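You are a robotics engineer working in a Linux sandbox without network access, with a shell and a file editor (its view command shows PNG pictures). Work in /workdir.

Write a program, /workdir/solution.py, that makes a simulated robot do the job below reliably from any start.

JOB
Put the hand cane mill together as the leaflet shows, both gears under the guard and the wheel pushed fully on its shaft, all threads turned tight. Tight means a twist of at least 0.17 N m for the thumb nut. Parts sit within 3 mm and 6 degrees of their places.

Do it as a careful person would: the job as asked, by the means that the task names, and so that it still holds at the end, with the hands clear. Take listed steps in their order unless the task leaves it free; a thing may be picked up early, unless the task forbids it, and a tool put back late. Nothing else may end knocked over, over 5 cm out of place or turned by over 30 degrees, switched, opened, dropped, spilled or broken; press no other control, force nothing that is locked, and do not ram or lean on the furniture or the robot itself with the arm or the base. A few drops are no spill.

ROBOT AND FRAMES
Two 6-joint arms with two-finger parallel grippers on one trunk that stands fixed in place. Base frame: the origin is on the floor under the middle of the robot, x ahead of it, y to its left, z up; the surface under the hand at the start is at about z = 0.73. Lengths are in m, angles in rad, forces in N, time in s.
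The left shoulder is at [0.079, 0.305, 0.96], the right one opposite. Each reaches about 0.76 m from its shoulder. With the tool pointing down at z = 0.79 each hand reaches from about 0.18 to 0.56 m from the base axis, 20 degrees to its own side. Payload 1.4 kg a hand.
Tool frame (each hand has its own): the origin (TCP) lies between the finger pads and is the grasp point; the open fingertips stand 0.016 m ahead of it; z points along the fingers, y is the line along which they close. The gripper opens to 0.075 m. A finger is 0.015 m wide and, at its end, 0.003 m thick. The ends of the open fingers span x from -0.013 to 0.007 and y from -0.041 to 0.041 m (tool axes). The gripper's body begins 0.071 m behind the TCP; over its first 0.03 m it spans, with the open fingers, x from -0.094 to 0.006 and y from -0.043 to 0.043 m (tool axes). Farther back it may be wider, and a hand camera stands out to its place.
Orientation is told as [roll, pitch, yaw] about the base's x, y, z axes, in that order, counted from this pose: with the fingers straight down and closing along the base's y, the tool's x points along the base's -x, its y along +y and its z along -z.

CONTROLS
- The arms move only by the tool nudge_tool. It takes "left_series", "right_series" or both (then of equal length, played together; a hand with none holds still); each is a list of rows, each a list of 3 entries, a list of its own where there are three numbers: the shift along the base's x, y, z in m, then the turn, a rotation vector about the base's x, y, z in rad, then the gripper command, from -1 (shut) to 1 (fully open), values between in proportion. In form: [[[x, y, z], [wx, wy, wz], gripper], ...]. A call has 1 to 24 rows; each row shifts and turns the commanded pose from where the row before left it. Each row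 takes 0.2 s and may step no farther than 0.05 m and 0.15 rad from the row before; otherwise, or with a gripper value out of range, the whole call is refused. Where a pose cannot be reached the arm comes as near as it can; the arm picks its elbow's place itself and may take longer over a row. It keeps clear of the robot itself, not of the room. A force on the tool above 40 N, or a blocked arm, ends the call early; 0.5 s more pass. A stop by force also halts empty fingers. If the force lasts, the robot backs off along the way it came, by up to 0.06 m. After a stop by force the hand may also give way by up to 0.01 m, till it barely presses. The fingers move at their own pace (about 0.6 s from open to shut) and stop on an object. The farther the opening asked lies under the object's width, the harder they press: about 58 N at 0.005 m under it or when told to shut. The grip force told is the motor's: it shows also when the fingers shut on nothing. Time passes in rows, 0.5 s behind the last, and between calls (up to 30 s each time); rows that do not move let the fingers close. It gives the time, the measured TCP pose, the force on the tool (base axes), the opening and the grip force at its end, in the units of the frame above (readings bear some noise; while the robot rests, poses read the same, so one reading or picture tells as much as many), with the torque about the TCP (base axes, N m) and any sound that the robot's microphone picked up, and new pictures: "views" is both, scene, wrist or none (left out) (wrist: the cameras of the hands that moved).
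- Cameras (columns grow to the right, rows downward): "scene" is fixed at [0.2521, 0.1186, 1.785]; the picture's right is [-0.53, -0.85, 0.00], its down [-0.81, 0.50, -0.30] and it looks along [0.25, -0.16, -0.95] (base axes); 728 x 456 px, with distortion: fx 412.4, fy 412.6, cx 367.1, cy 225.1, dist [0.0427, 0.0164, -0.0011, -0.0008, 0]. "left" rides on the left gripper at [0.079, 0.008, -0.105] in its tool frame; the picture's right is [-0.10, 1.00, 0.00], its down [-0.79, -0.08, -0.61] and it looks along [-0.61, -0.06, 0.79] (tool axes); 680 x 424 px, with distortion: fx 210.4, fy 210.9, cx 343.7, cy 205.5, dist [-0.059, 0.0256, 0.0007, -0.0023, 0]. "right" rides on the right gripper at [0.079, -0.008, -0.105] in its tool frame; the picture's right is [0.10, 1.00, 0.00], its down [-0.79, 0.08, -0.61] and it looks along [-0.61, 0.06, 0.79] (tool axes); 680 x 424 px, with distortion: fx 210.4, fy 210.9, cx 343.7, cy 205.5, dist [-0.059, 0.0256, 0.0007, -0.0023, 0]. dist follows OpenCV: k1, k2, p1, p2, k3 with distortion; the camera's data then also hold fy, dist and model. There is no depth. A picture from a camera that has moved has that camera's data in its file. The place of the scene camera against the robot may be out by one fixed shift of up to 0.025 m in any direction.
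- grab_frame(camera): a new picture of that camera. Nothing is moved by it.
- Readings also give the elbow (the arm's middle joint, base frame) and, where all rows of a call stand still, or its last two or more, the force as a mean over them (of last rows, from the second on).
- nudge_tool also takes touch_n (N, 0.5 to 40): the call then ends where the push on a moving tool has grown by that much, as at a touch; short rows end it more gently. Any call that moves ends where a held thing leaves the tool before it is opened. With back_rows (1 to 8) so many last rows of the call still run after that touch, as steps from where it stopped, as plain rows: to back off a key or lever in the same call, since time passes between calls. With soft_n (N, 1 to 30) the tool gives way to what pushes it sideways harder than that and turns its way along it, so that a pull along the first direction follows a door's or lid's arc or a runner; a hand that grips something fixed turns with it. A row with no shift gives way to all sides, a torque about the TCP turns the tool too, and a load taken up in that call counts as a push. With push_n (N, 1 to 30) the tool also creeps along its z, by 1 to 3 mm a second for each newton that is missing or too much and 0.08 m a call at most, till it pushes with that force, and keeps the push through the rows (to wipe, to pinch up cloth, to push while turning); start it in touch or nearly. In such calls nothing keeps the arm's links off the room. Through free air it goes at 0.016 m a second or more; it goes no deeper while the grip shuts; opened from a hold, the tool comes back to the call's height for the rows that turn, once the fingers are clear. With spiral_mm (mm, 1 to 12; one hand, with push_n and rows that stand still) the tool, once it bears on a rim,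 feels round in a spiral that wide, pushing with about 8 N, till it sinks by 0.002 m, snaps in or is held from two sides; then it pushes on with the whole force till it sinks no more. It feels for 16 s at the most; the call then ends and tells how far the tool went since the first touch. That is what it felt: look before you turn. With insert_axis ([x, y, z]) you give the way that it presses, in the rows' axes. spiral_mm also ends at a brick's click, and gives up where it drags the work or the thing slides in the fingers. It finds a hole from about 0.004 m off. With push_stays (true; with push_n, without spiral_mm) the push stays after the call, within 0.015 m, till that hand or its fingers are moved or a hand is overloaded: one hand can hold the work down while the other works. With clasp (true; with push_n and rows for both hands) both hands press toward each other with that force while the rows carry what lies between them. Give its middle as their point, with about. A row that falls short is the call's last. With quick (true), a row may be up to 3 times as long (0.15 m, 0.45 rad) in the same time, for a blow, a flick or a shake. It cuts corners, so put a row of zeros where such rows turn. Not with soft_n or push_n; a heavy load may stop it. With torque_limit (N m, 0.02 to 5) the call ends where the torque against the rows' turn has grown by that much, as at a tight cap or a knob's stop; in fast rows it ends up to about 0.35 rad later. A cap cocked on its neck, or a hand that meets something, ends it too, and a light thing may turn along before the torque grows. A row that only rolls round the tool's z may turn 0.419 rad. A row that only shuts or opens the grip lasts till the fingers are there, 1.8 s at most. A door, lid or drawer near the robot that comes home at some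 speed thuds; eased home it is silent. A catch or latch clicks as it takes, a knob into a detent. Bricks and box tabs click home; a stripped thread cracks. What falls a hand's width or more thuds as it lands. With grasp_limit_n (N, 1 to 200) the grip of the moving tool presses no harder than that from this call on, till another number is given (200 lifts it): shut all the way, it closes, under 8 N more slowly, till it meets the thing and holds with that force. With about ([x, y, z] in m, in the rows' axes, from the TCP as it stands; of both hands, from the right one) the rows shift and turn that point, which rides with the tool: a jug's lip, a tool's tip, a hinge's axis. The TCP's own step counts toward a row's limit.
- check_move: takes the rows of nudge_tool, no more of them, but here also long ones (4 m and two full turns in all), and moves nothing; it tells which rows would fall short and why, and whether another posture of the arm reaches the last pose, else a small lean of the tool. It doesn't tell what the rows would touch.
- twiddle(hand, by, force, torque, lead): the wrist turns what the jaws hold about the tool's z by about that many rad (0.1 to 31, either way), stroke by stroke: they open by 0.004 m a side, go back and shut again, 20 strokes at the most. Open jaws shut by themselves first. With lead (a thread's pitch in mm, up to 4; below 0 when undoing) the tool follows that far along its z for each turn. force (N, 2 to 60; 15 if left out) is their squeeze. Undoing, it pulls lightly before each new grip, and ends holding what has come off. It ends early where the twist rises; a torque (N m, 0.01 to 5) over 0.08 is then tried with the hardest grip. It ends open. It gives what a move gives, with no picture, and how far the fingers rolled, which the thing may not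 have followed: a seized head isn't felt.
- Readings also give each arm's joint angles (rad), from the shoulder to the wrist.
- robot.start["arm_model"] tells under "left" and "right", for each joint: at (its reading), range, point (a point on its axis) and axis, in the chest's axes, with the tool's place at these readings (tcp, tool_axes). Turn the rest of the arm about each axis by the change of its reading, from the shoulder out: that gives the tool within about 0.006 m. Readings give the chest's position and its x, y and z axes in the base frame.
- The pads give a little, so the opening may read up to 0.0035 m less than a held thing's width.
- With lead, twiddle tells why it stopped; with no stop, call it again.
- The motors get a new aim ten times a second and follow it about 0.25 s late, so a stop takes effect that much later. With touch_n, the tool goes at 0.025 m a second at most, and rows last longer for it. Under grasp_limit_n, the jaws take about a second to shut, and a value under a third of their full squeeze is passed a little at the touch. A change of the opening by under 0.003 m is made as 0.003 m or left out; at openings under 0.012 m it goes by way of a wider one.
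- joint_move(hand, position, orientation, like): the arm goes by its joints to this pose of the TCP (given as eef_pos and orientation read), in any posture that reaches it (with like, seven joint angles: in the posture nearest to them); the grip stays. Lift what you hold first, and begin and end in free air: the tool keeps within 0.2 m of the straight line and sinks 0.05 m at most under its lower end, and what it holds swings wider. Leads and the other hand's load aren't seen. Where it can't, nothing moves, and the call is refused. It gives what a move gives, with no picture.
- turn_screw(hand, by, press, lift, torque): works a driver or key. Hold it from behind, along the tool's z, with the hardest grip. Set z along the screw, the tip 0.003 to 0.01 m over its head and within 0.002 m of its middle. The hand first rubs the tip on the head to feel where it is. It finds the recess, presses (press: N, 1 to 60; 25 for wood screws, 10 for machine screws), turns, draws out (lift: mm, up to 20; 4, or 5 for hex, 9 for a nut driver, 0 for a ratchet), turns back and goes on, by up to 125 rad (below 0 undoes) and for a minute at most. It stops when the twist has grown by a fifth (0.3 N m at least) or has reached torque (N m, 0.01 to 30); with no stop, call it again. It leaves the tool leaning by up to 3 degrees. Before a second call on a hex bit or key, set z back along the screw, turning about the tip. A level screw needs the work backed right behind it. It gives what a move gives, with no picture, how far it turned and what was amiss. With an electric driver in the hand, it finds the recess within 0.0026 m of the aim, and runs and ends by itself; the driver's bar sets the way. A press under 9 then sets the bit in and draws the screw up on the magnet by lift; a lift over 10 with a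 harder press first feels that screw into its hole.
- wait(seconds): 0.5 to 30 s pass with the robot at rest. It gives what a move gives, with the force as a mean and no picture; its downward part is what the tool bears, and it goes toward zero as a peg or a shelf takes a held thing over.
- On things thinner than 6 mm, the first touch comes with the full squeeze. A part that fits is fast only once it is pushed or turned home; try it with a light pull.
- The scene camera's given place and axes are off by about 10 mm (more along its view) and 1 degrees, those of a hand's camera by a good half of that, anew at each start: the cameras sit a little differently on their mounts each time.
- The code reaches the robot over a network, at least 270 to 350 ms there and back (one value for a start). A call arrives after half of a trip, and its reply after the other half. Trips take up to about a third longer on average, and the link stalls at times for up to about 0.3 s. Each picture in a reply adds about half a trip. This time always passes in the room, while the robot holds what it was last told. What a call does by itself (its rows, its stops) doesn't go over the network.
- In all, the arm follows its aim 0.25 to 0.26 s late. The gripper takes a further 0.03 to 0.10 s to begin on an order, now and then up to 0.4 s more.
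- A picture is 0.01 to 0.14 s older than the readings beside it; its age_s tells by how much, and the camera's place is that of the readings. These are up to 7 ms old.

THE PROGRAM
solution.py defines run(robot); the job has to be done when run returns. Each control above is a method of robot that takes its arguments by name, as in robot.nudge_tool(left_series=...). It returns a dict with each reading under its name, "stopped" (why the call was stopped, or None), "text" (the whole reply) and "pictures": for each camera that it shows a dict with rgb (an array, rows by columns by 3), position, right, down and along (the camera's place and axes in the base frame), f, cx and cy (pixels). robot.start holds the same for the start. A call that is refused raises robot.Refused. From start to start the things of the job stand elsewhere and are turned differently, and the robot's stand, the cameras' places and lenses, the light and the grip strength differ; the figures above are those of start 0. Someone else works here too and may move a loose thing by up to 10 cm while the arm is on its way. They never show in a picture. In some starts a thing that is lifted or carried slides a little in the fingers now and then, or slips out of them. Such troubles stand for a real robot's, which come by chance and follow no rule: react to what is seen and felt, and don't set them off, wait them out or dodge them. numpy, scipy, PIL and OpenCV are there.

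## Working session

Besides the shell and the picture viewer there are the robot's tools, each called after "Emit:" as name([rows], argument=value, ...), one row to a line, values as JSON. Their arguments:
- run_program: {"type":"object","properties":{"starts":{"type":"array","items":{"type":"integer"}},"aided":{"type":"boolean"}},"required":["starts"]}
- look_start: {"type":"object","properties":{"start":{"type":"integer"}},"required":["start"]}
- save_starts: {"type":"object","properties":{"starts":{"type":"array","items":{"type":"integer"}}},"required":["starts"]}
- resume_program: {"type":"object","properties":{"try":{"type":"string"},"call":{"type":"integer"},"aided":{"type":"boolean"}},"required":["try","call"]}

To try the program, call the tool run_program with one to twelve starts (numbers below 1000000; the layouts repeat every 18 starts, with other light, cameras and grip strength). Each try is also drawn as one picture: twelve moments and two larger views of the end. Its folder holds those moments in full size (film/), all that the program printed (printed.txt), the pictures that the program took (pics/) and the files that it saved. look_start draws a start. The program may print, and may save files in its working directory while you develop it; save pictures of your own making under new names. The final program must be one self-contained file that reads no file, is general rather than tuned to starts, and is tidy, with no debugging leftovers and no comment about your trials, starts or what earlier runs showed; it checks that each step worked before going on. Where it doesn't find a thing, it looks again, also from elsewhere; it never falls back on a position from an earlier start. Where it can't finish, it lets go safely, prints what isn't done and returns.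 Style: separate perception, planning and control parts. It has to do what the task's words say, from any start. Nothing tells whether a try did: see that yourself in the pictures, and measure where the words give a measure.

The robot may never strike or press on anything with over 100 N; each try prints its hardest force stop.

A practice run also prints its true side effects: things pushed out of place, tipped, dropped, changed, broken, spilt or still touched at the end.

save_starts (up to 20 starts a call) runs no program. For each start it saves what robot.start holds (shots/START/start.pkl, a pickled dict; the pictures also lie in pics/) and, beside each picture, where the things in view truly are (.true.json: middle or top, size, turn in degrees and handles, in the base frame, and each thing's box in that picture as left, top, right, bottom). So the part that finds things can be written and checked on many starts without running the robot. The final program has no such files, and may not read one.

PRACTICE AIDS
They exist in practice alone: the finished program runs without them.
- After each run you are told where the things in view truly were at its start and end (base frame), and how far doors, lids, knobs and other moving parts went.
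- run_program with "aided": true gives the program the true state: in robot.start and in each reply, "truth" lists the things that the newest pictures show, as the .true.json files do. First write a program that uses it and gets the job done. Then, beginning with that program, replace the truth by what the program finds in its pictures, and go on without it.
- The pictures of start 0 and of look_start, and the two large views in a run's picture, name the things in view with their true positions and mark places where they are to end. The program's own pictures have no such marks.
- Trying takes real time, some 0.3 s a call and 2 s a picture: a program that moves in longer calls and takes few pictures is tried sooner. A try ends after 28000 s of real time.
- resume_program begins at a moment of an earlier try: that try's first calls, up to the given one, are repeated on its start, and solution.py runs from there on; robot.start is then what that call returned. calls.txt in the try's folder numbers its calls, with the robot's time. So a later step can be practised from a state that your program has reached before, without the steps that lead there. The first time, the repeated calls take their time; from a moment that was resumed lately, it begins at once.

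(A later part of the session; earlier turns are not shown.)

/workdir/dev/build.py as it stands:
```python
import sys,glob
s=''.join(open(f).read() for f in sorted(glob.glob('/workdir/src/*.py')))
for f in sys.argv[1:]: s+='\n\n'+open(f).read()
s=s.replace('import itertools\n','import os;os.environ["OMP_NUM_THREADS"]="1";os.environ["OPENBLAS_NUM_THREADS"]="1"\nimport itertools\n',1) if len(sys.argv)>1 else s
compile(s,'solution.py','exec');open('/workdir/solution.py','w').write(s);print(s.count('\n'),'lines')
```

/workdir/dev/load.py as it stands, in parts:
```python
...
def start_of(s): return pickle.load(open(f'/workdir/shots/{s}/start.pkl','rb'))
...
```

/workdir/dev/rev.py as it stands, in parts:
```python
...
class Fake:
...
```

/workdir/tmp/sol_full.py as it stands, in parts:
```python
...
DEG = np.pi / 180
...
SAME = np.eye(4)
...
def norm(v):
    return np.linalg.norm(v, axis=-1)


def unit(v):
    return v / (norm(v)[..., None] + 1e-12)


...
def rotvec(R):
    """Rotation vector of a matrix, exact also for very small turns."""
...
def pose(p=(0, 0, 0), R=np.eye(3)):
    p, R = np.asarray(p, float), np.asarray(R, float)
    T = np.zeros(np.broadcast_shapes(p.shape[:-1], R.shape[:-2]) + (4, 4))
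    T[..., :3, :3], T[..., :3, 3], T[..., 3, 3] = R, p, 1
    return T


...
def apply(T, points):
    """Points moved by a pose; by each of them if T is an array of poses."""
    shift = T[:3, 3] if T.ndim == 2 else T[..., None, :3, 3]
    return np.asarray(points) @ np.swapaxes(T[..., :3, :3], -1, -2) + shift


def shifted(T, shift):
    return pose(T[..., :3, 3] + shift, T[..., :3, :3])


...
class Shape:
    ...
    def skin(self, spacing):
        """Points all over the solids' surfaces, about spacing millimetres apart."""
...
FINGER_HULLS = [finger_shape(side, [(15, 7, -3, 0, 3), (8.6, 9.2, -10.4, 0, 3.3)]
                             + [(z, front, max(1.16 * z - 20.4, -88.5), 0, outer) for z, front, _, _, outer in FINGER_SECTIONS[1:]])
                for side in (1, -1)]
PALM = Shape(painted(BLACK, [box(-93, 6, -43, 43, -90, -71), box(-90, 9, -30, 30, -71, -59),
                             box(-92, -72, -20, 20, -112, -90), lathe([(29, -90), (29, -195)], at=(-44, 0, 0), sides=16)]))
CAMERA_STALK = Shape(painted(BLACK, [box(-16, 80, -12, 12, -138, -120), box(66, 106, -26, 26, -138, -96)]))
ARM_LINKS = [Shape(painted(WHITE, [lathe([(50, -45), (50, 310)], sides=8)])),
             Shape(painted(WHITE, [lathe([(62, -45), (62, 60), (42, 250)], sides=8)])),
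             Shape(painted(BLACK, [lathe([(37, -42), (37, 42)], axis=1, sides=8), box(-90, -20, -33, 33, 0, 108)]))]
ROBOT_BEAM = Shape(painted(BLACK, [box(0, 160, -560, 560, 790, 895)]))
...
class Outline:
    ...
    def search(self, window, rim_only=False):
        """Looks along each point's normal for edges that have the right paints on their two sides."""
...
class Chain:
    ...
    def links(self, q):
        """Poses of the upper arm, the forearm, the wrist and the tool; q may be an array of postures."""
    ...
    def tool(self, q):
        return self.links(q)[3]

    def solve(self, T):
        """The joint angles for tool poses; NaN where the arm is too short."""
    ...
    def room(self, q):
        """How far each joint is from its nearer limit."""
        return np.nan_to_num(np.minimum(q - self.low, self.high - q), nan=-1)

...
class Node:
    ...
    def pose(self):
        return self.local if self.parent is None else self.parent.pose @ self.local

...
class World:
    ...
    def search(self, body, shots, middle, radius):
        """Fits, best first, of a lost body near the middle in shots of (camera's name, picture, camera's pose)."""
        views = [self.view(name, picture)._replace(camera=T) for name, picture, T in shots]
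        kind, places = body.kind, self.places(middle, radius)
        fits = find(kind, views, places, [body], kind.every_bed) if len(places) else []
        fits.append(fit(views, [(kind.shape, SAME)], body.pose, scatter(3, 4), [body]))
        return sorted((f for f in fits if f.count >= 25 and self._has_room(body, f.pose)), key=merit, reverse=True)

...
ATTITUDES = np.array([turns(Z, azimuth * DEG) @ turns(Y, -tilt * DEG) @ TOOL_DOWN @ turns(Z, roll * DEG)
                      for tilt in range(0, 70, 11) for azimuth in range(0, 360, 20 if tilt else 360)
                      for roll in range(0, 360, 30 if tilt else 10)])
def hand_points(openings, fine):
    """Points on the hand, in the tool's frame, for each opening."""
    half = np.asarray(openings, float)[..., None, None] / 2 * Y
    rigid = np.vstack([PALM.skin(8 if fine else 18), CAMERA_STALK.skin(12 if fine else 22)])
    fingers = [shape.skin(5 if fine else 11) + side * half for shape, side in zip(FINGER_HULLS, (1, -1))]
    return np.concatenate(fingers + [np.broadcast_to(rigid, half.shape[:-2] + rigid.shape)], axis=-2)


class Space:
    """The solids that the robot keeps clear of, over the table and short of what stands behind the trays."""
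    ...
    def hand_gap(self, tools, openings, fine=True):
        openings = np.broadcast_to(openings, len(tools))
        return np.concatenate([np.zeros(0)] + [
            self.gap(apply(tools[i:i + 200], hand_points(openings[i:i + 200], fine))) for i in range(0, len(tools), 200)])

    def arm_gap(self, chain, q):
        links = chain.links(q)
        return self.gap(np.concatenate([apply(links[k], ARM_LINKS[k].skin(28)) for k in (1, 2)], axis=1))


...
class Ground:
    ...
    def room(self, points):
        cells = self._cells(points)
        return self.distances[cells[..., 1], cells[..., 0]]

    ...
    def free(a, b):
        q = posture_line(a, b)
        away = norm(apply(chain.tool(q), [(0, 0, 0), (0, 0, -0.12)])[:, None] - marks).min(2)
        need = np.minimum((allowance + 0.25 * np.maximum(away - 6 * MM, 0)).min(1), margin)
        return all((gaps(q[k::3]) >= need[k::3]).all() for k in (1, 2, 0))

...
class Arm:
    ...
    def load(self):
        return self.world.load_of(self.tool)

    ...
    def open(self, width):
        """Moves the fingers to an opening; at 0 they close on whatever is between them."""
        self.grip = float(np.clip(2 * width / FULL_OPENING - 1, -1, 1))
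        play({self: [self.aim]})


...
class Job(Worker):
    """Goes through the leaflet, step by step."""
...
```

```bash
cd /workdir; cat runs/018_start7/printed.txt | cut -c1-1500; cat dev/load.py dev/ed.py dev/show.sh; cat dev/armfit.py | head -40
```

```text
{'stopped': None, 'text': "left hand would fall short: row 10, 11, 12, 13, 14, 15, 16, 17, 18 (row 10: the arm would meet the robot's body; short by 0.007 m and 0.017 rad; no clear posture reaches the last pose from here; it does with the tool turned by [0.07, 0.244, 0.07] rad about the base axes)", 'left hand would fall short': "row 10, 11, 12, 13, 14, 15, 16, 17, 18 (row 10: the arm would meet the robot's body; short by 0.007 m and 0.017 rad; no clear posture reaches the last pose from here; it does with the tool turned by [0.07, 0.244, 0.07] rad about the base axes)", 'truth': [{'name': 'cane mill frame', 'centre': [0.501, 0.013, 0.809], 'size': [0.2, 0.17, 0.159], 'yaw': -75.0, 'tilt': 0, 'foot_top_z': [0.73, 0.889]}, {'name': 'juice pan', 'centre': [0.635, 0.405, 0.746], 'size': [0.085, 0.1, 0.02], 'yaw': -90.0, 'tilt': 0, 'foot_top_z': [0.736, 0.756]}, {'name': 'half bearing', 'centre': [0.468, 0.167, 0.742], 'size': [0.023, 0.04, 0.024], 'yaw': -62.0, 'tilt': 0, 'foot_top_z': [0.73, 0.754]}, {'name': 'double bearing', 'centre': [0.442, 0.305, 0.759], 'size': [0.023, 0.04, 0.046], 'yaw': -90.0, 'tilt': 0, 'foot_top_z': [0.736, 0.782]}, {'name': 'half bearing', 'centre': [0.442, 0.37, 0.748], 'size': [0.023, 0.04, 0.024], 'yaw': -90.0, 'tilt': 180, 'foot_top_z': [0.736, 0.76]}, {'name': 'half bearing', 'centre': [0.442, -0.186, 0.748], 'size': [0.023, 0.04, 0.024], 'yaw': -89.0, 'tilt': 0, 'foot_top_z': [0.736, 0.76]}, {'name': 'double bearing', 'centre': [0.443, -0.251,
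clock: 5.7
left_eef_pos: [0.3057, -0.0265, 0.8425]
left_orientation: [0.101, 0.511, -2.464]
left_ft_force: [-0.6, 3.2, 0.1]
left_torque: [0.0, 0.04, 0.02]
left_grip_width: 0.075
left_grasp_force: 0.2
left_joint angles: [1.22, 0.728, 0.0, 1.571, 0.915, 2.087, -1.251]
left_elbow: [0.1271, 0.1161, 1.157]
right_eef_pos: [0.3294, -0.2174, 0.9684]
right_orientation: [0.007, -0.002, 0.003]
right_ft_force: [0.5, 0.5, 0.5]
right_torque: [0.0, -0.04, 0.01]
right_grip_width: 0.075
right_grasp_force: 0.2
right_joint angles: [0.255, 0.195, 0.0, 1.656, 1.286, 1.564, 0.251]
right_elbow: [0.129, -0.2821, 1.219]
left joints allow a turn about the tool's z of: [0.698, -1.396]
chest position: [-0.0001, 0.0001, 0.9598]
chest axes: [[1.0, 0.0, 0.0], [0.0, 1.0, 0.0], [0.0, 0.0, 1.0]]
clock: 7.2
left_eef_pos: [0.2951, -0.0349, 0.8408]
left_orientation: [0.103, 0.513, -2.501]
left_ft_force: [0.4, -1.2, 0.1]
left_torque: [-0.01, 0.0, 0.05]
left_grip_width: 0.075
left_grasp_force: 0.0
left_joint angles: [1.253, 0.73, 0.0, 1.574, 0.904, 2.089, -1.257]
left_elbow: [0.121, 0.1139, 1.1568]
left hand out of reach, approached as far as the arm can: row 3 (row 3: the arm would meet the robot's body; short by 0.005 m and 0.017 rad)
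right_eef_pos: [0.3294, -0.2174, 0.9684]
right_orientation: [0.007, -0.002, 0.003]
right_ft_force: [0.4, 0.6, 0.0]
right_torque: [0.04, -0.01, -0.02]
right_grip_width: 0.075
right_grasp_force: 0.0
right_joint angles: [0.255, 0.195, 0.0, 1.656, 1.286, 1.564, 0.251]
right_elbow: [0.129, -0.2821, 1.219]
left joints allow a turn about the tool's z of: [0.698, -1.92]
chest position: [-0.0001, 0.0001, 0.9598]
chest axes: [[1.0, 0.0, 0.0], [0.0, 1.0, 0.0], [0.0, 0.0, 1.0]] [ 71.8  41.8  90.2  51.8 119.7 -72. ]
clock: 10.0
left_eef_pos: [0.347, -0.001, 0.8409]
left_orientation: [0.101, 0.515, -2.349]
left_ft_force: [-0.9, -0.3, -0.7]
left_torque: [-0.01, 0.03, 0.01]
left_grip_width: 0.075
left_grasp_force: 0 [ 63.   43.3  87.6  53.  119.8 -72.1]
import os;os.environ["OMP_NUM_THREADS"]="1";os.environ["OPENBLAS_NUM_THREADS"]="1"
import glob,pickle,json,time,sys,os
def source(upto='z'): return ''.join(open(f).read() for f in sorted(glob.glob('/workdir/src/*.py')) if os.path.basename(f)[0]<=upto)
for _f in sorted(glob.glob('/workdir/src/*.py')): exec(compile(open(_f).read(),_f,'exec'))
np.set_printoptions(precision=2,suppress=True,linewidth=170)
U6=np.r_[[1e3]*3,[1/DEG]*3]
def start_of(s): return pickle.load(open(f'/workdir/shots/{s}/start.pkl','rb'))
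def truth_of(s): return json.load(open(glob.glob(f'/workdir/shots/{s}/pics/*scene*.true.json')[0]))['things']
def grid(ims,cols,out='/workdir/tmp/a.png'):
    H=max(i.shape[0] for i in ims);W=max(i.shape[1] for i in ims)
    ims=[cv2.copyMakeBorder(i,0,H-i.shape[0],0,W-i.shape[1],0) for i in ims]
    while len(ims)%cols: ims.append(np.zeros_like(ims[0]))
    cv2.imwrite(out,np.vstack([np.hstack(ims[i:i+cols]) for i in range(0,len(ims),cols)]))
KINDS={'cane mill frame':FRAME,'juice pan':PAN,'half bearing':HALF,'double bearing':DOUBLE,'short roller':SHORT,'long roller':LONG,'gear guard':GUARD,'mill top plate':PLATE,'hand wheel':WHEEL,'feed chute':CHUTE,'thumb nut':NUT}
def layout(s):
    T=truth_of(s);g=lambda n:[t for t in T if t['name']==n]
    out=[]
    for tray,n,k,dy in((LEFT_TRAY,'juice pan',PAN,0),(RIGHT_TRAY,'mill top plate',PLATE,0)):
        t=g(n)[0];P=flat_pose(*t['centre'][:2],TABLE+.006,t['yaw']*DEG)@inv([p for kk,p in KIT[tray] if kk is k][0]);out.append([tray,P]);out+=[[kk,P@p] for kk,p in KIT[tray]]
    t=g('feed chute')[0]
    if t['tilt']>10: [o for o in out if o[0] is CHUTE][0][1]=flat_pose(*t['centre'][:2],t['foot_top_z'][0],t['yaw']*DEG)@CHUTE.beds[2]
    hs=[o for o in out if o[0] is HALF][1:]
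    for t in g('half bearing'):
        if t['tilt']<10 and min(norm(o[1][:2,3]-t['centre'][:2]) for o in hs)>.01: out[1][1]=flat_pose(*t['centre'],t['yaw']*DEG)
    t=g('cane mill frame')[0]
    return out,flat_pose(*t['centre'][:2],TABLE,t['yaw']*DEG)
def draw(view,s=2,roi=None,gamma=0.75,only=None):
    pic=view.picture;im=(255*(pic.rgb[...,::-1]/255.)**gamma).astype(np.uint8);flip=pic.width==680
    if flip: im=im[::-1,::-1]
    x0,y0,x1,y1=roi or (0,0,pic.width,pic.height)
    im=cv2.resize(np.ascontiguousarray(im[y0:y1,x0:x1]),None,fx=s,fy=s,interpolation=cv2.INTER_CUBIC);sc=in_camera(view)
    for (own,_,_),(sh,T) in zip(view.solids,sc):
        if sh in ARM_LINKS or sh is PALM or sh is CAMERA_STALK or (only and own not in only): continue
        o=Outline(pic,sh,T,SAME,sc,spacing=1.5 if s>1.5 else 2.5,most=5000)
        if o.count<2: continue
        c=Matches([o],np.zeros((6,6)),False).match(np.zeros(6),0.8)[1]
        for u,cc in zip(o.pixels,c):
            if flip:u=np.array([679,423])-u
            u=(u-[x0,y0]+0.5)*s-0.5
            cv2.circle(im,(int(u[0]*16),int(u[1]*16)),14 if s>2.5 else 10,(0,255,0) if cc>0.5 else (255,0,255),-1,cv2.LINE_AA,4)
    return im
def given(d): return pose(d['position'],orthonormal(np.c_[d['right'],d['down'],d['along']]))
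def sub(f,a,b,n=1):
    f='/workdir/src/'+f if '/' not in f else f
    s=open(f).read();assert a in s,(f,a);open(f,'w').write(s.replace(a,b,n))
def cut(f,a,b,new):
    f='/workdir/src/'+f if '/' not in f else f
    s=open(f).read();i=s.index(a);j=s.index(b,i) if b else len(s);open(f,'w').write(s[:i]+new+s[j:])
def add(f,new): open('/workdir/src/'+f,'a').write(new)
#!/bin/bash
# show.sh RUN [tail n] : condensed log
f=$(ls -d /workdir/runs/$1*|head -1)/log.txt
sed -E 's/(lef|rig)[0-9]:[0-9\/]+ //g; s/ +/ /g; s/\[ /[/g' $f | grep -Ev "${3:- > | look |close_on|withdraw| bring |let_go| offset | fetch | deliver | finish }" | cut -c1-${W:-170} | tail -${2:-60}
"""True tool poses from looks and truth; cached."""
exec(open('/workdir/dev/rev.py').read())
out={}
for run in sys.argv[1:]:
    R=Rev(run);rows={s:[] for s in SIDES}
    for r in R.looks:
        if r['name']=='scene' or r['call']<3: continue
        restore(R.w,r['state']);W=R.W;A=[];B=[];wt=[];tool=W.tools[r['name']];cam=W.cameras[r['name']].pose
        for b in [W.frame]+W.parts:
            c=[t for t in r['truth'] or [] if KINDS.get(t['name']) is b.kind]
            if b.lost or b.held or not c or b.kind in (CHUTE,GUARD,WHEEL,SHORT,LONG) : continue
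            m=middle_of(b)-(b is W.frame)*2.8*MM*Z;t=min(c,key=lambda t:norm(t['centre']-m))
            if norm(t['centre']-m)<.032: A.append(m);B.append(t['centre']);wt.append(1/(0.1+norm(m-tool.pose[:3,3]))**2)
        if len(A)<3: continue
        A,B,wt=np.array(A),np.array(B),np.array(wt);a,b=wt@A/wt.sum(),wt@B/wt.sum()
        if np.sqrt(wt@norm((A-a)[:,:2])**2/wt.sum())<.06: continue
        H=((A-a)*wt[:,None]).T@(B-b);yaw=np.arctan2(H[0,1]-H[1,0],H[0,0]+H[1,1]);Rz=turns(Z,yaw);G=pose(b-Rz@a,Rz)
        if np.sqrt(wt@norm(apply(G,A)-B)**2/wt.sum())>.003: continue
        rows[r['name']].append((r['call'],tool.q.copy(),G@tool.pose,tool.load,G@cam))
    out[run]=(R.L['start']['arm_model'],pose(R.L['start']['chest position'],orthonormal(np.transpose(R.L['start']['chest axes']))),rows);print(run,[len(v) for v in rows.values()])
pickle.dump(out,open('/workdir/tmp/armfit.pkl','wb'))
```

```bash
cd /workdir; cat > dev/ex12.py <<'EOF'
def run(robot):
    import pickle,re
    w=Job(robot);rng=np.random.default_rng(1);out=[]
    beam=Space([(ROBOT_BEAM,SAME)],floor=-1)
    for arm in w.arms:
        ch=arm.chain;sg=1 if arm.side=='left' else -1
        def rows(qs):
            P=ch.tool(np.array([arm.aim]+list(qs)))
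            return [[(B[:3,3]-A[:3,3]).tolist(),rotvec(B[:3,:3]@A[:3,:3].T).tolist(),1] for A,B in zip(P,P[1:])]
        n=0
        while n<260:
            R=ATTITUDES[rng.integers(len(ATTITUDES))]
            p=np.array([rng.uniform(.1,.24),sg*rng.uniform(-.15,.5),rng.uniform(.75,1.0)])
            d=unit(np.array([1,rng.uniform(-.3,.3),rng.uniform(0,1.2)]))
            T=shifted(pose(p,R),np.linspace(.2,0,20)[:,None]*d);q=ch.solve(T)
            ok=np.cumprod(ch.room(q).min(1)>2*DEG).sum()
            if ok<12 or abs(np.diff(q[:ok],axis=0)).max()>.3: continue
            q=q[:ok]
            if min(beam.hand_gap(ch.tool(q[-1:]),.075,False)[0],beam.arm_gap(ch,q[-1:])[0])>.023 and rng.random()<.8: continue
            up=np.array([0,-1.0,0.35,0.65,0,0])*.3
            pre=[arm.aim+up*.5,(arm.aim+q[0])/2+up,q[0]+up*.5]
            if ch.room(np.array(pre)).min()<0.02: continue
            try: r=robot.check_move(**{arm.side+'_series':rows(pre+list(q))})
            except robot.Refused as e: continue
            n+=1
            out.append((arm.side,q,r['text']))
    pickle.dump((robot.start['arm_model'],out),open('probe.pkl','wb'))
EOF
python dev/build.py dev/ex12.py
```

```text
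2697 lines
```

Emit:
run_program(starts=[7], aided=true)

```text
start 7: the program ran to its end; ended at 184 s after 520 calls; force stops 0; side effects: none; picture: runs/019_start7/film.png
truly, at the start (base frame, m): cane mill frame middle [0.501, 0.013, 0.809], turned -75.0 degrees; juice pan middle [0.635, 0.405, 0.746], turned -90.0 degrees; half bearing middle [0.468, 0.167, 0.742], turned -62.0 degrees; double bearing middle [0.442, 0.305, 0.759], turned -90.0 degrees; half bearing middle [0.442, 0.37, 0.748], turned -90.0 degrees; half bearing middle [0.442, -0.186, 0.748], turned -89.0 degrees; double bearing middle [0.443, -0.251, 0.759], turned -89.0 degrees; half bearing middle [0.444, -0.316, 0.748], turned -89.0 degrees; short roller middle [0.521, 0.386, 0.767], turned 180.0 degrees; long roller middle [0.522, -0.278, 0.767], turned -179.0 degrees; gear guard middle [0.65, 0.268, 0.808], turned -90.0 degrees; mill top plate middle [0.638, -0.368, 0.747], turned 1.0 degrees; hand wheel middle [0.64, -0.225, 0.765], turned 61.0 degrees; feed chute middle [0.584, 0.227, 0.752], turned 96.0 degrees; thumb nut middle [0.442, 0.435, 0.749], turned -90.0 degrees; thumb nut middle [0.445, -0.381, 0.749], turned -89.0 degrees
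truly, at the end (base frame, m): cane mill frame middle [0.501, 0.013, 0.809], turned -75.0 degrees; juice pan middle [0.635, 0.405, 0.746], turned -90.0 degrees; half bearing middle [0.468, 0.167, 0.742], turned -62.0 degrees; double bearing middle [0.442, 0.305, 0.759], turned -90.0 degrees; half bearing middle [0.442, 0.37, 0.748], turned -90.0 degrees; half bearing middle [0.442, -0.186, 0.748], turned -89.0 degrees; double bearing middle [0.443, -0.251, 0.759], turned -89.0 degrees; half bearing middle [0.444, -0.316, 0.748], turned -89.0 degrees; short roller middle [0.521, 0.386, 0.767], turned 180.0 degrees; long roller middle [0.522, -0.278, 0.767], turned -179.0 degrees; gear guard middle [0.65, 0.268, 0.808], turned -90.0 degrees; mill top plate middle [0.638, -0.368, 0.747], turned 1.0 degrees; hand wheel middle [0.64, -0.225, 0.765], turned 61.0 degrees; feed chute middle [0.584, 0.227, 0.752], turned 96.0 degrees; thumb nut middle [0.442, 0.435, 0.749], turned -90.0 degrees; thumb nut middle [0.445, -0.381, 0.749], turned -89.0 degrees
```

```bash
cd /workdir; cat > tmp/body.py <<'EOF'
exec(open('/workdir/dev/rev.py').read())
import re
model,out=pickle.load(open('runs/019_start7/probe.pkl','rb'))
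w=Job(Fake(start_of(7)));chs={a.side:a.chain for a in w.arms}
B=[];free=[];reasons=Counter()
for side,q,text in out:
    m=re.search(r'\(row (\d+): ([^;)]*)',text)
    if not m: free+=[(side,x) for x in q];reasons['none']+=1;continue
    k=int(m[1])-4;reasons[m[2]+('' if k>0 else ' early')]+=1
    if k>0:
        free+=[(side,x) for x in q[:k]]
        if 'body' in m[2]: B.append((side,q[k-1],q[k]))
print(reasons)
def boxd(p,lo,hi):
    d=np.maximum(lo-p,p-hi);return np.where((d>0).any(-1),norm(np.maximum(d,0)),d.max(-1))
def parts(side,q):
    L=chs[side].links(q);T=L[3]
    return dict(upper=apply(L[0],ARM_LINKS[0].skin(12)),fore=apply(L[1],ARM_LINKS[1].skin(12)),wrist=apply(L[2],ARM_LINKS[2].skin(10)),palm=apply(T,PALM.skin(8)),cam=apply(T,CAMERA_STALK.skin(10)),fing=apply(T,hand_points(.075,True)[:2*len(FINGER_HULLS[0].skin(5))]))
lo,hi=np.array([0,-.56,.79]),np.array([.16,.56,.895])
rows=[]
for side,a,b in B:
    P=parts(side,b);d={k:boxd(v,lo,hi) for k,v in P.items() if k!='upper'};k=min(d,key=lambda k:d[k].min())
    rows.append((d[k].min()*1e3,k,P[k][d[k].argmin()]*1e3,side,b/DEG,{k:round(v.min()*1e3) for k,v in d.items()}))
rows.sort(key=lambda r:r[0])
print(np.percentile([r[0] for r in rows],[0,10,25,50,75,90,100]))
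for r in rows[::6]+rows[-14:]: print('%.0f'%r[0],r[1],r[2].round(),r[3][0],r[4].round(),r[5])
pickle.dump((B,free),open('tmp/body.pkl','wb'))
EOF
python tmp/body.py
```

```text
Counter({"the arm would meet the robot's body": 359, 'none': 148, 'the arm would meet the other arm early': 8, "the arm would meet the robot's body early": 3, 'the arm would meet the other arm': 1, 'joint 4 at its end (1 is at the shoulder early': 1})
[-52.47 -44.84 -29.15 -16.11  -5.81   1.98  76.98]
-52 fing [ 90. 445. 842.] l [-79. -19. 155.  33.  71. -87.] {'fore': 147, 'wrist': 79, 'palm': -14, 'cam': 1, 'fing': -52}
-52 cam [ 83. -60. 842.] l [ 82.  26. 108.  62. 143. 110.] {'fore': 142, 'wrist': 48, 'palm': 1, 'cam': -52, 'fing': -6}
-52 cam [103. 380. 842.] l [-38. -12. 162.  -1. 102. -11.] {'fore': 114, 'wrist': 75, 'palm': 1, 'cam': -52, 'fing': -8}
-51 cam [ 106. -290.  844.] r [-18.  -9. 160.  17.  47. -13.] {'fore': 114, 'wrist': 83, 'palm': 36, 'cam': -51, 'fing': 38}
-50 cam [  93. -188.  845.] r [-54. -15. 155.  26.  48. -39.] {'fore': 139, 'wrist': 72, 'palm': 12, 'cam': -50, 'fing': 26}
-49 fing [111. 468. 846.] l [-56. -10. 142.  48.  90. -16.] {'fore': 171, 'wrist': 99, 'palm': 25, 'cam': 62, 'fing': -49}
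-45 cam [ 114. -426.  850.] r [ 32.  24. 137.  33. 106.  44.] {'fore': 115, 'wrist': 99, 'palm': 43, 'cam': -45, 'fing': 38}
-42 cam [ 50. -52. 853.] r [-72.   6. 139.   6.  73. -57.] {'fore': 130, 'wrist': 75, 'palm': -17, 'cam': -42, 'fing': -19}
-39 cam [ 41.  64. 856.] r [-88.  16. 124.  11.  41. -84.] {'fore': 136, 'wrist': 83, 'palm': -8, 'cam': -39, 'fing': -26}
-37 fing [100. 203. 858.] l [ 71. -21. 146.  55.  90. -49.] {'fore': 180, 'wrist': 111, 'palm': 37, 'cam': 74, 'fing': -37}
-36 cam [ 124. -117.  850.] r [-53.   4. 147. -15. 127.   2.] {'fore': 117, 'wrist': 98, 'palm': 2, 'cam': -36, 'fing': -25}
-34 cam [ 57. -28. 861.] r [-66.  -5. 157. -13.  72. -79.] {'fore': 114, 'wrist': 72, 'palm': -16, 'cam': -34, 'fing': -12}
-33 cam [ 127. -207.  847.] r [-62. -19. 169. -29.  52.  10.] {'fore': 105, 'wrist': 93, 'palm': 17, 'cam': -33, 'fing': 29}
-31 palm [129.  87. 863.] l [ 86.  26. 126.  59. 152. -56.] {'fore': 87, 'wrist': -26, 'palm': -31, 'cam': 56, 'fing': -30}
-30 fing [ 130. -193.  864.] r [-103.  -33.  162.   44.   46.   39.] {'fore': 141, 'wrist': 73, 'palm': -7, 'cam': 73, 'fing': -30}
-29 fing [113. 211. 866.] l [ 19. -52. 157.  58.  61. -57.] {'fore': 168, 'wrist': 124, 'palm': 32, 'cam': 10, 'fing': -29}
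-28 wrist [131.  84. 867.] r [-75.  50.  92.  69.  42.  81.] {'fore': 47, 'wrist': -28, 'palm': -11, 'cam': 42, 'fing': 13}
-27 cam [ 130. -235.  817.] r [-43.   2. 166. -31. 102.  12.] {'fore': 85, 'wrist': 55, 'palm': 8, 'cam': -27, 'fing': 1}
-26 cam [ 29. -34. 869.] l [ 85.  31.  96.  67. 132.  81.] {'fore': 151, 'wrist': 62, 'palm': -2, 'cam': -26, 'fing': -26}
-25 fing [ 135. -437.  870.] r [ 54.  -8. 144.  43.  90. -76.] {'fore': 155, 'wrist': 81, 'palm': 8, 'cam': 73, 'fing': -25}
-24 cam [136. 254. 821.] l [ 28.   5. 161. -14. 139.  25.] {'fore': 87, 'wrist': 69, 'palm': 48, 'cam': -24, 'fing': 79}
-23 cam [ 137. -249.  864.] r [ 36.  44. 166. -49. 143. -54.] {'fore': 11, 'wrist': -21, 'palm': -12, 'cam': -23, 'fing': 45}
-22 fing [138.  63. 873.] r [-81.  33.  90.  61.  68.  19.] {'fore': 163, 'wrist': 88, 'palm': 11, 'cam': 75, 'fing': -22}
-21 cam [139. 365. 845.] l [-32.  12. 150.   2.  49.  -6.] {'fore': 99, 'wrist': 85, 'palm': 68, 'cam': -21, 'fing': 93}
-20 cam [114.  64. 875.] r [-60.  25. 116.  44.  80. -90.] {'fore': 129, 'wrist': 59, 'palm': 6, 'cam': -20, 'fing': -3}
-20 fing [ 140. -143.  875.] r [-46.   5. 138.  45.  98.  74.] {'fore': 146, 'wrist': 75, 'palm': -1, 'cam': 73, 'fing': -20}
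-19 fing [ 141. -380.  875.] r [  25.  -28.  155.   47.   69. -104.] {'fore': 160, 'wrist': 97, 'palm': 14, 'cam': 70, 'fing': -19}
-18 fing [ 142. -188.  876.] r [-50. -16. 143.  54. 101.  90.] {'fore': 183, 'wrist': 113, 'palm': 36, 'cam': 91, 'fing': -18}
-18 cam [142.  32. 831.] r [-68.  30. 112.  10.  41. -55.] {'fore': 111, 'wrist': 61, 'palm': 58, 'cam': -18, 'fing': 98}
-17 fing [143.  11. 868.] l [ 69.  22. 116.  42. 112. -61.] {'fore': 134, 'wrist': 59, 'palm': -9, 'cam': 70, 'fing': -17}
-16 palm [144.  40. 879.] r [-82.  20. 126.  -0.  44. 103.] {'fore': 113, 'wrist': 65, 'palm': -16, 'cam': 70, 'fing': 1}
-15 fing [145. 131. 876.] r [-75.  29. 111.  -3.  79.  19.] {'fore': 115, 'wrist': 83, 'palm': -6, 'cam': 0, 'fing': -15}
-15 fing [145. 197. 880.] l [ 52.  -1. 139.  50. 110.  -7.] {'fore': 154, 'wrist': 77, 'palm': 13, 'cam': 60, 'fing': -15}
-14 cam [117. 326. 881.] l [ -8.   8. 154.  26.  98. -17.] {'fore': 106, 'wrist': 90, 'palm': 6, 'cam': -14, 'fing': -2}
-13 fing [147. -68. 878.] r [-53.   1. 137.  28. 120.  94.] {'fore': 156, 'wrist': 97, 'palm': 19, 'cam': 82, 'fing': -13}
-11 palm [149. -23. 879.] l [  72.   12.  135.  -11.   98. -111.] {'fore': 121, 'wrist': 85, 'palm': -11, 'cam': 76, 'fing': -6}
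-10 fing [148. 270. 885.] l [ -14.  -74.  170.   45.   67. -115.] {'fore': 107, 'wrist': 100, 'palm': 15, 'cam': 53, 'fing': -10}
-10 fing [ 150. -328.  883.] r [ -5. -28. 154.  50.  57. -84.] {'fore': 164, 'wrist': 109, 'palm': 12, 'cam': -7, 'fing': -10}
-10 fing [148. 318. 885.] l [ 18.  -9. 154.  38. 112. -52.] {'fore': 132, 'wrist': 80, 'palm': 6, 'cam': 50, 'fing': -10}
-9 fing [151. 383. 873.] l [-60.   5. 146.  38.  47.  16.] {'fore': 115, 'wrist': 23, 'palm': -1, 'cam': 38, 'fing': -9}
-9 fing [151.  24. 873.] l [ 69.  25. 112.  43. 112.  -2.] {'fore': 136, 'wrist': 61, 'palm': 2, 'cam': 20, 'fing': -9}
-8 palm [152. -29. 878.] r [-68.   4. 152.  -9.  59.  52.] {'fore': 106, 'wrist': 50, 'palm': -8, 'cam': 33, 'fing': -1}
-7 cam [142. 452. 888.] l [-28.  10. 145.  36.  88. -48.] {'fore': 124, 'wrist': 85, 'palm': 12, 'cam': -7, 'fing': -1}
-7 cam [ 153. -209.  830.] r [-12.   6. 147.  47.  50. -89.] {'fore': 134, 'wrist': 88, 'palm': 13, 'cam': -7, 'fing': -5}
-6 fing [ 154. -151.  840.] r [-21.  18. 160. -21. 154.  35.] {'fore': 67, 'wrist': 50, 'palm': 12, 'cam': 1, 'fing': -6}
-6 cam [152. 142. 889.] l [ 50.  27. 119.  34.  68.   0.] {'fore': 133, 'wrist': 100, 'palm': 19, 'cam': -6, 'fing': -4}
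-5 fing [155. 345. 825.] l [  5.   3. 146.  44. 108.  37.] {'fore': 143, 'wrist': 108, 'palm': 12, 'cam': 1, 'fing': -5}
-5 fing [ 155. -130.  869.] r [ -26.    2.  166.  -18.  124. -105.] {'fore': 85, 'wrist': 65, 'palm': 9, 'cam': 43, 'fing': -5}
-4 cam [ 112. -323.  891.] r [ 22.  -9. 151.  28. 109.   0.] {'fore': 144, 'wrist': 111, 'palm': 40, 'cam': -4, 'fing': 39}
-3 fing [157. 338. 871.] l [ 21.  30. 145.  42. 134. -43.] {'fore': 91, 'wrist': 60, 'palm': 15, 'cam': 54, 'fing': -3}
-3 cam [  95. -272.  892.] r [-13.  -8. 153.  27.  98. -13.] {'fore': 134, 'wrist': 108, 'palm': 33, 'cam': -3, 'fing': 34}
-2 fing [ 158. -116.  826.] r [-40.  14. 130.  40. 112. -49.] {'fore': 155, 'wrist': 110, 'palm': 20, 'cam': 50, 'fing': -2}
-0 palm [160. -51. 857.] r [-61.  23. 128.  23.  80.  90.] {'fore': 100, 'wrist': 35, 'palm': 0, 'cam': 75, 'fing': 0}
1 cam [ 143. -273.  896.] r [ -5. -41. 154.  36. 152.  26.] {'fore': 183, 'wrist': 155, 'palm': 75, 'cam': 1, 'fing': 63}
2 fing [162. 137. 812.] l [ 19.  34. 157. -20.  47. 102.] {'fore': 44, 'wrist': 33, 'palm': 21, 'cam': 30, 'fing': 2}
4 fing [ 163. -167.  898.] r [-81. -40. 150.  44.  53.   8.] {'fore': 198, 'wrist': 150, 'palm': 59, 'cam': 54, 'fing': 4}
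13 cam [ 141. -304.  908.] r [ 12. -44. 154.  28. 130.   7.] {'fore': 184, 'wrist': 170, 'palm': 93, 'cam': 13, 'fing': 93}
27 fing [165. 111. 922.] l [ 77. -35. 142.  45. 126.  18.] {'fore': 217, 'wrist': 181, 'palm': 82, 'cam': 52, 'fing': 27}
39 fing [192. 337. 918.] l [-25. -16. 141.  52.  57.   6.] {'fore': 196, 'wrist': 142, 'palm': 61, 'cam': 81, 'fing': 39}
53 cam [ 103. -226.  948.] r [-81. -50. 148.  35.  37.  -6.] {'fore': 168, 'wrist': 203, 'palm': 112, 'cam': 53, 'fing': 90}
35 cam [ 111. -254.  930.] r [-15. -14. 144.  44.  69. -14.] {'fore': 182, 'wrist': 144, 'palm': 56, 'cam': 35, 'fing': 54}
36 fing [ 194. -350.  906.] r [  1. -17. 147.  40.  87. -18.] {'fore': 176, 'wrist': 149, 'palm': 46, 'cam': 36, 'fing': 36}
39 fing [190. 403. 920.] l [-37. -31. 137.  57.  77.  -5.] {'fore': 226, 'wrist': 188, 'palm': 90, 'cam': 93, 'fing': 39}
39 fing [192. 337. 918.] l [-25. -16. 141.  52.  57.   6.] {'fore': 196, 'wrist': 142, 'palm': 61, 'cam': 81, 'fing': 39}
40 fing [199. 367. 902.] l [-40.   0. 138.  56.  36. -17.] {'fore': 162, 'wrist': 90, 'palm': 50, 'cam': 52, 'fing': 40}
41 cam [120. 359. 936.] l [-53. -43. 148.  35.  49.  -7.] {'fore': 195, 'wrist': 186, 'palm': 94, 'cam': 41, 'fing': 80}
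45 fing [180. 272. 935.] l [ 45. -53. 144.  68.  99. -97.] {'fore': 176, 'wrist': 184, 'palm': 91, 'cam': 163, 'fing': 45}
45 fing [117. -88. 940.] l [100.  28.  84.  58. 133. -44.] {'fore': 217, 'wrist': 155, 'palm': 74, 'cam': 154, 'fing': 45}
48 fing [199. 176. 923.] l [ 19. -34. 140.  53.  82.  10.] {'fore': 220, 'wrist': 190, 'palm': 87, 'cam': 85, 'fing': 48}
53 cam [ 103. -226.  948.] r [-81. -50. 148.  35.  37.  -6.] {'fore': 168, 'wrist': 203, 'palm': 112, 'cam': 53, 'fing': 90}
54 fing [ 169. -251.  949.] r [  11.  -52.  149.   60.  115. -104.] {'fore': 183, 'wrist': 165, 'palm': 68, 'cam': 159, 'fing': 54}
62 fing [ 176. -370.  955.] r [-33. -34. 141.  78.  35.  -6.] {'fore': 218, 'wrist': 160, 'palm': 107, 'cam': 135, 'fing': 62}
63 fing [ 199. -344.  944.] r [ -7. -49. 141.  57.  76. -23.] {'fore': 196, 'wrist': 209, 'palm': 106, 'cam': 84, 'fing': 63}
77 fing [176. 298. 970.] l [ 54. -66. 146.  71. 124. -76.] {'fore': 122, 'wrist': 190, 'palm': 99, 'cam': 179, 'fing': 77}
```

```bash
cd /workdir; cat >> tmp/body.py <<'EOF'
print('---')
for q in ([71.8,41.8,90.2,51.8,119.7,-72],[100,28,84,58,133,-44]):
    P=parts('left',np.array(q)*DEG)
    for k,v in P.items(): d=boxd(v,lo,hi);print(k,round(d.min()*1e3),v[d.argmin()]*1e3,'minx',v[v[:,0].argmin()]*1e3)
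# free points cloud in the middle: min x by z band and y band
pts=np.vstack([np.vstack([v for k,v in parts(s,q).items() if k in('wrist','palm','cam','fing')])[::7] for s,q in free[::2]])
pts=pts[pts[:,2]>.9]
for z in np.arange(.9,1.2,.03):
    print('%.2f'%z,[int(1e3*pts[(abs(pts[:,2]-z-.015)<.015)&(abs(pts[:,1]-y)<.025),0].min(initial=.999)) for y in np.arange(-.45,.46,.05)])
EOF
python tmp/body.py | sed -n '/---/,$p'
```

```text
---
upper -2 [ 68.53 274.16 892.93] minx [  9.4  293.97 926.25]
fore 109 [ 183.66  -76.47 1001.3 ] minx [  49.89  132.19 1177.94]
wrist 33 [ 167.47 -132.96  927.22] minx [ 139.05  -75.26 1039.69]
palm 5 [165.46 -66.61 869.34] minx [150.29 -92.35 976.34]
cam 75 [222.84 -58.42 935.9 ] minx [214.69 -62.19 951.5 ]
fing 11 [170.59 -44.92 848.18] minx [170.59 -44.92 848.18]
upper 2 [ 52.53 257.71 896.59] minx [ -18.03  145.77 1233.51]
fore 221 [  -7.05  -79.39 1115.48] minx [ -49.45  -78.01 1157.05]
wrist 159 [  17.32 -131.11 1053.84] minx [ -59.67 -187.51 1066.  ]
palm 78 [   2.16 -127.98  972.52] minx [ -51.01 -104.16 1088.68]
cam 158 [  32.28  -84.01 1052.84] minx [  20.59  -79.62 1065.8 ]
fing 48 [116.46 -88.53 942.84] minx [   2.02 -114.8   959.33]
0.90 [-21, -14, 91, 93, 92, 60, 34, -4, -4, -8, 11, -10, -8, 37, 50, 103, 70, 32, -18]
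0.93 [-7, -4, 98, 101, 73, 56, 31, -4, -16, -9, -55, -48, -9, 33, 73, 110, 90, 32, -25]
0.96 [14, 25, 87, 84, -9, -14, 12, -5, -10, -30, -52, -58, -45, 41, 58, 127, 61, 19, -35]
0.99 [19, 54, 78, 64, -1, -21, 10, -12, -11, -8, -62, -72, -52, -6, 69, 83, 61, 6, -21]
1.02 [17, 50, 43, 28, 23, 0, -25, -22, -11, 3, -60, -78, -52, -25, 4, 73, 39, 26, -2]
1.05 [16, 31, 17, 16, 10, -14, -33, -28, -18, -6, -58, -64, -50, -35, -7, 36, 25, 43, 26]
1.08 [32, 45, 27, 22, 11, -35, -34, -28, -24, -14, -15, -67, -54, -40, 13, 11, 21, 22, 26]
1.11 [48, 63, 42, 36, 22, -25, -31, -32, -26, -2, -20, -21, -36, -4, 36, 19, 23, 9, 3]
1.14 [29, 78, 65, 71, 27, -35, -34, -36, -30, -20, -30, -33, -35, 17, 36, 33, 17, 8, 3]
1.17 [40, 92, 72, 88, 38, 33, -32, -34, -27, 1, -28, -37, -33, 62, 26, 15, 7, 13, 4]
```

```bash
cd /workdir; python - <<'EOF'
import re,glob,numpy as np
np.set_printoptions(precision=1,suppress=True,linewidth=200)
big=[];P=[];R=[]
for f in sorted(glob.glob('runs/017*/log.txt')):
    prev=''
    for l in open(f):
        m=re.search(r'^(\d+)\s+> (\w) (\d+) p \[(.*?)\] lag \[(.*?)\] \[(.*?)\] F \[(.*?)\]',l)
        if m and int(m[3])>=7:
            p=np.linalg.norm(np.array(m[5].split(),float));r=np.linalg.norm(np.array(m[6].split(),float));P.append(p);R.append(r)
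            if p>9 or r>3.2: big.append((f[9:16],m[1],m[2],m[3],round(p),round(r,1)))
print(len(P),np.percentile(P,[50,90,99,99.5]),np.percentile(R,[50,90,99,99.5]));print(big)
EOF
grep -h '!!' runs/017*/log.txt | sed -E 's/^[0-9]+ +//; s/[0-9.]+/N/g' | sort | uniq -c | sort -rn | head -20; cat dev/slips.py; cat dev/inhand.py
```

```text
2167 [  2.3   5.1  17.1 116. ] [ 0.5  0.9 20.1 46. ]
[('start0/', '482', 'r', '7', 10, np.float64(1.5)), ('start10', '546', 'r', '7', 11, np.float64(1.3)), ('start10', '550', 'r', '25', 11, np.float64(1.2)), ('start12', '540', 'r', '16', 13, np.float64(2.6)), ('start12', '543', 'r', '8', 12, np.float64(3.2)), ('start12', '624', 'r', '7', 11, np.float64(1.4)), ('start12', '643', 'r', '7', 10, np.float64(1.0)), ('start15', '582', 'r', '7', 10, np.float64(1.5)), ('start4/', '43', 'r', '9', 10, np.float64(0.9)), ('start4/', '85', 'l', '7', 10, np.float64(1.4)), ('start4/', '689', 'r', '7', 13, np.float64(2.5)), ('start4/', '1027', 'r', '7', 11, np.float64(2.2)), ('start4/', '1073', 'l', '7', 12, np.float64(1.5)), ('start4/', '1094', 'r', '7', 11, np.float64(2.5)), ('start4/', '1134', 'r', '7', 10, np.float64(2.1)), ('start4/', '1139', 'r', '17', 9, np.float64(0.6)), ('start4/', '1160', 'r', '8', 9, np.float64(0.9)), ('start4/', '1297', 'r', '17', 9, np.float64(1.1)), ('start4/', '1394', 'r', '12', 11, np.float64(2.0)), ('start4/', '1402', 'r', '19', 9, np.float64(1.3)), ('start5/', '690', 'l', '14', 10, np.float64(0.7)), ('start5/', '810', 'l', '21', 10, np.float64(0.6)), ('start5/', '850', 'r', '7', 10, np.float64(1.0)), ('start6/', '327', 'l', '57', 394, np.float64(94.9)), ('start6/', '406', 'l', '26', 6, np.float64(9.2)), ('start6/', '422', 'l', '21', 8, np.float64(8.5)), ('start6/', '456', 'l', '22', 7, np.float64(8.9)), ('start6/', '502',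 'l', '15', 5, np.float64(8.4)), ('start6/', '517', 'l', '19', 7, np.float64(7.9)), ('start6/', '549', 'l', '20', 7, np.float64(8.9)), ('start6/', '643', 'l', '14', 6, np.float64(8.6)), ('start6/', '659', 'l', '16', 7, np.float64(8.1)), ('start6/', '690', 'l', '12', 7, np.float64(8.7)), ('start6/', '692', 'l', '15', 7, np.float64(8.9)), ('start6/', '705', 'r', '7', 10, np.float64(1.0)), ('start6/', '927', 'l', '14', 7, np.float64(8.5)), ('start6/', '943', 'l', '20', 7, np.float64(8.6)), ('start6/', '966', 'l', '15', 7, np.float64(9.0)), ('start6/', '970', 'l', '9', 12, np.float64(1.6)), ('start7/', '584', 'r', '24', 10, np.float64(1.8)), ('start7/', '656', 'r', '17', 10, np.float64(0.6)), ('start7/', '1009', 'l', '9', 2, np.float64(4.7)), ('start7/', '1024', 'l', '9', 13, np.float64(11.0)), ('start7/', '1025', 'l', '10', 13, np.float64(11.0)), ('start7/', '1026', 'l', '10', 13, np.float64(11.0)), ('start7/', '1028', 'l', '15', 13, np.float64(19.6)), ('start7/', '1029', 'l', '22', 8, np.float64(15.2)), ('start7/', '1030', 'l', '20', 17, np.float64(20.2)), ('start7/', '1035', 'l', '14', 17, np.float64(20.0)), ('start7/', '1036', 'l', '15', 18, np.float64(20.0)), ('start7/', '1037', 'l', '16', 18, np.float64(19.9)), ('start7/', '1039', 'l', '17', 17, np.float64(20.1)), ('start7/', '1040', 'l', '17', 17, np.float64(20.1)), ('start7/', '1041', 'l', '17', 17, np.float64(20.1)), ('start7/', '1042', 'l', '17', 17, np.float64(20.1)), ('start7/', '1044', 'l', '17', 17, np.float64(20.2)), ('start7/', '1045', 'l', '16', 17, np.float64(20.1)), ('start7/', '1046', 'l', '15', 29, np.float64(24.1)), ('start7/', '1047', 'l', '15', 110, np.float64(43.2)), ('start7/', '1049', 'l', '15', 116, np.float64(46.0)), ('start7/', '1050', 'l', '14', 116, np.float64(46.0)), ('start7/', '1051', 'l',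 '14', 116, np.float64(46.0)), ('start7/', '1052', 'l', '17', 116, np.float64(46.0)), ('start7/', '1054', 'l', '24', 116, np.float64(46.0)), ('start7/', '1056', 'l', '44', 119, np.float64(46.7)), ('start7/', '1058', 'l', '41', 159, np.float64(51.3)), ('start7/', '1060', 'l', '16', 218, np.float64(62.2)), ('start7/', '1061', 'l', '23', 228, np.float64(64.0)), ('start7/', '1063', 'l', '25', 235, np.float64(66.2)), ('start7/', '1066', 'l', '26', 231, np.float64(76.5)), ('start7/', '1071', 'l', '97', 187, np.float64(160.6)), ('start7/', '1074', 'l', '33', 164, np.float64(167.8)), ('start8/', '563', 'r', '8', 10, np.float64(1.1)), ('start9/', '497', 'r', '7', 10, np.float64(1.5))]
     91 !! twiddle None [] N
     43 !! twiddle the twist at the wrist rose to the torque asked for [] N
     11 !! twiddle the grip shut on nothing [] N
      9 !! twiddle the arm has no room for the strokes [] N
      4 !! nudge_tool stopped in row N (left hand): the force on the tool passed its limit at N N (the readings are from after the stop); the commanded pose is now the measured one [] 
      3 !! nudge_tool stopped in row N (right hand): the arm was blocked (forearm on something outside); the commanded pose is now the measured one [] 
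      2 !! nudge_tool stopped in row N (right hand): the held thing left the tool; the commanded pose is now the measured one [] 
      2 !! nudge_tool stopped in row N (right hand): the force on the tool passed its limit at N N (the readings are from after the stop); the commanded pose is now the measured one [] 
      1 !! twiddle the force on the tool changed by as much as was asked; the commanded pose is now the measured one [] N
      1 !! twiddle it turns too hard, or the strokes slip, at about N N m [] N
      1 !! nudge_tool stopped in row N (left hand): the held thing left the tool; the commanded pose is now the measured one [] 
      1 !! nudge_tool stopped in row N (left hand): the force on the tool passed its limit at N N (the readings are from after the stop) (hand on the robot's body); the commanded pose is now the measured one [] 
      1 !! nudge_tool stopped in row N (left hand): the arm was blocked (hand on something outside); the commanded pose is now the measured one [] 
"""True motion of held things in the hand."""
exec(open('/workdir/dev/rev.py').read())
np.set_printoptions(precision=0,suppress=True,linewidth=200)
for run in sys.argv[1:]:
    try: R=Rev(run)
    except Exception as e: print(run,e);continue
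    ep=None;n=0
    for r in R.looks:
        restore(R.w,r['state']);W=R.W
        b=next((b for b in W.parts if b.held),None)
        if b is None: ep=None;continue
        c=[t for t in r['truth'] or [] if KINDS.get(t['name']) is b.kind]
        if not c: continue
        m=middle_of(b);t=min(c,key=lambda t:norm(t['centre']-m))
        if norm(t['centre']-m)>.06: continue
        p=apply(inv(b.parent.pose),t['centre'])
        if ep is None or ep['b'] is not b: ep=dict(b=b,local=b.local.copy(),p=p,d=None,c=r['call']);n+=1
        T=b.parent.pose@ep['local'];tilt=np.arccos(np.clip(T[2,0 if b.kind in(SHORT,LONG) else 2],-1,1))/DEG
        d=t['tilt']-tilt
        if ep['d'] is None: ep['d']=d
        if norm(p-ep['p'])>.0045 or abs(d-ep['d'])>3.5 and abs(ep['d'])<3: print(run[-7:],ep['c'],r['call'],b.kind.name,'moved',(p-ep['p'])*1e3,'tilt change %.0f'%(d-ep['d']),'true tilt',t['tilt'],'z %.0f'%(t['centre'][2]*1e3));ep['p']=p;ep['d']=d
    print(run,'episodes',n)
"""In-hand estimate against truth at each look."""
exec(open('/workdir/dev/rev.py').read())
np.set_printoptions(precision=1,suppress=True,linewidth=200)
for run in sys.argv[1:]:
    try: R=Rev(run)
    except Exception as e: print(run,e);continue
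    print('==',run);last=None
    for r in R.looks:
        restore(R.w,r['state']);W=R.W
        for b in W.parts:
            if b.held and not b.lost and r['truth']:
                c=[t for t in r['truth'] if KINDS.get(t['name']) is b.kind]
                if not c: continue
                m=middle_of(b);t=min(c,key=lambda t:norm(t['centre']-m))
                if norm(t['centre']-m)>.05: continue
                tilt=np.arccos(np.clip(b.pose[2,0 if b.kind in(SHORT,LONG) else 2],-1,1))/DEG
                f=[t for t in r['truth'] if t['name']=='cane mill frame']
                e=m-t['centre']
                if f: e=apply(inv(W.frame.pose),m)-apply(inv(flat_pose(*f[0]['centre'][:2],TABLE,f[0]['yaw']*DEG)),t['centre'])
                bad=abs(tilt-t['tilt'])>3.5 and b.kind is not GUARD or norm(e)>.005
                if bad and last!=(b,r['call']//12): print(r['call'],r['name'],b.kind.name,'tilt est %.0f true %d'%(tilt,t['tilt']),e*1e3);last=(b,r['call']//12)
```

```bash
cd /workdir; grep '!!' runs/017*/log.txt | grep -v 'twiddle None\|rose to the torque' | sed -E 's/runs.017_//; s/.log.txt//; s/ +/ /g; s/; the commanded.*//' | cut -c1-140
```

```text
start0:728 !! twiddle the grip shut on nothing [] 3.56
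start12:625 !! nudge_tool stopped in row 5 (right hand): the held thing left the tool
start12:1385 !! nudge_tool stopped in row 6 (left hand): the held thing left the tool
start15:726 !! twiddle the grip shut on nothing [] 3.176
start15:736 !! twiddle the grip shut on nothing [] 2.217
start15:746 !! twiddle the grip shut on nothing [] 2.95
start15:756 !! twiddle the grip shut on nothing [] 2.304
start15:766 !! twiddle the grip shut on nothing [] 2.548
start15:775 !! twiddle the grip shut on nothing [] 0.681
start4:1115 !! nudge_tool stopped in row 2 (right hand): the force on the tool passed its limit at 42 N (the readings are from after the sto
start4:1396 !! nudge_tool stopped in row 4 (right hand): the arm was blocked (forearm on something outside)
start4:1397 !! nudge_tool stopped in row 4 (right hand): the arm was blocked (forearm on something outside)
start4:1398 !! nudge_tool stopped in row 4 (right hand): the arm was blocked (forearm on something outside)
start6:331 !! nudge_tool stopped in row 20 (left hand): the force on the tool passed its limit at 46 N (the readings are from after the stop
start6:785 !! twiddle the arm has no room for the strokes [] 4.433
start6:834 !! twiddle the arm has no room for the strokes [] 4.451
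start6:844 !! twiddle the arm has no room for the strokes [] 4.939
start6:861 !! twiddle the grip shut on nothing [] 2.793
start6:870 !! twiddle the grip shut on nothing [] 2.601
start6:876 !! twiddle the arm has no room for the strokes [] 2.758
start6:886 !! twiddle the arm has no room for the strokes [] 1.798
start6:904 !! twiddle the arm has no room for the strokes [] 1.78
start6:971 !! nudge_tool stopped in row 3 (left hand): the force on the tool passed its limit at 45 N (the readings are from after the stop)
start6:1010 !! twiddle the force on the tool changed by as much as was asked
start6:1057 !! twiddle the grip shut on nothing [] 1.972
start7:195 !! nudge_tool stopped in row 5 (right hand): the force on the tool passed its limit at 40 N (the readings are from after the stop
start7:708 !! twiddle the arm has no room for the strokes [] 5.655
start7:829 !! twiddle the arm has no room for the strokes [] 4.904
start7:1093 !! nudge_tool stopped in row 7 (left hand): the force on the tool passed its limit at 44 N (the readings are from after the stop
start7:1094 !! nudge_tool stopped in row 20 (left hand): the force on the tool passed its limit at 43 N (the readings are from after the sto
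start7:1095 !! nudge_tool stopped in row 5 (left hand): the force on the tool passed its limit at 56 N (the readings are from after the stop
start7:1096 !! nudge_tool stopped in row 8 (left hand): the arm was blocked (hand on something outside)
start9:269 !! nudge_tool stopped in row 4 (right hand): the held thing left the tool
start9:598 !! twiddle the arm has no room for the strokes [] 4.451
start9:764 !! twiddle it turns too hard, or the strokes slip, at about 0.24 N m [] 1.082
start9:774 !! twiddle the grip shut on nothing [] 3.508
```

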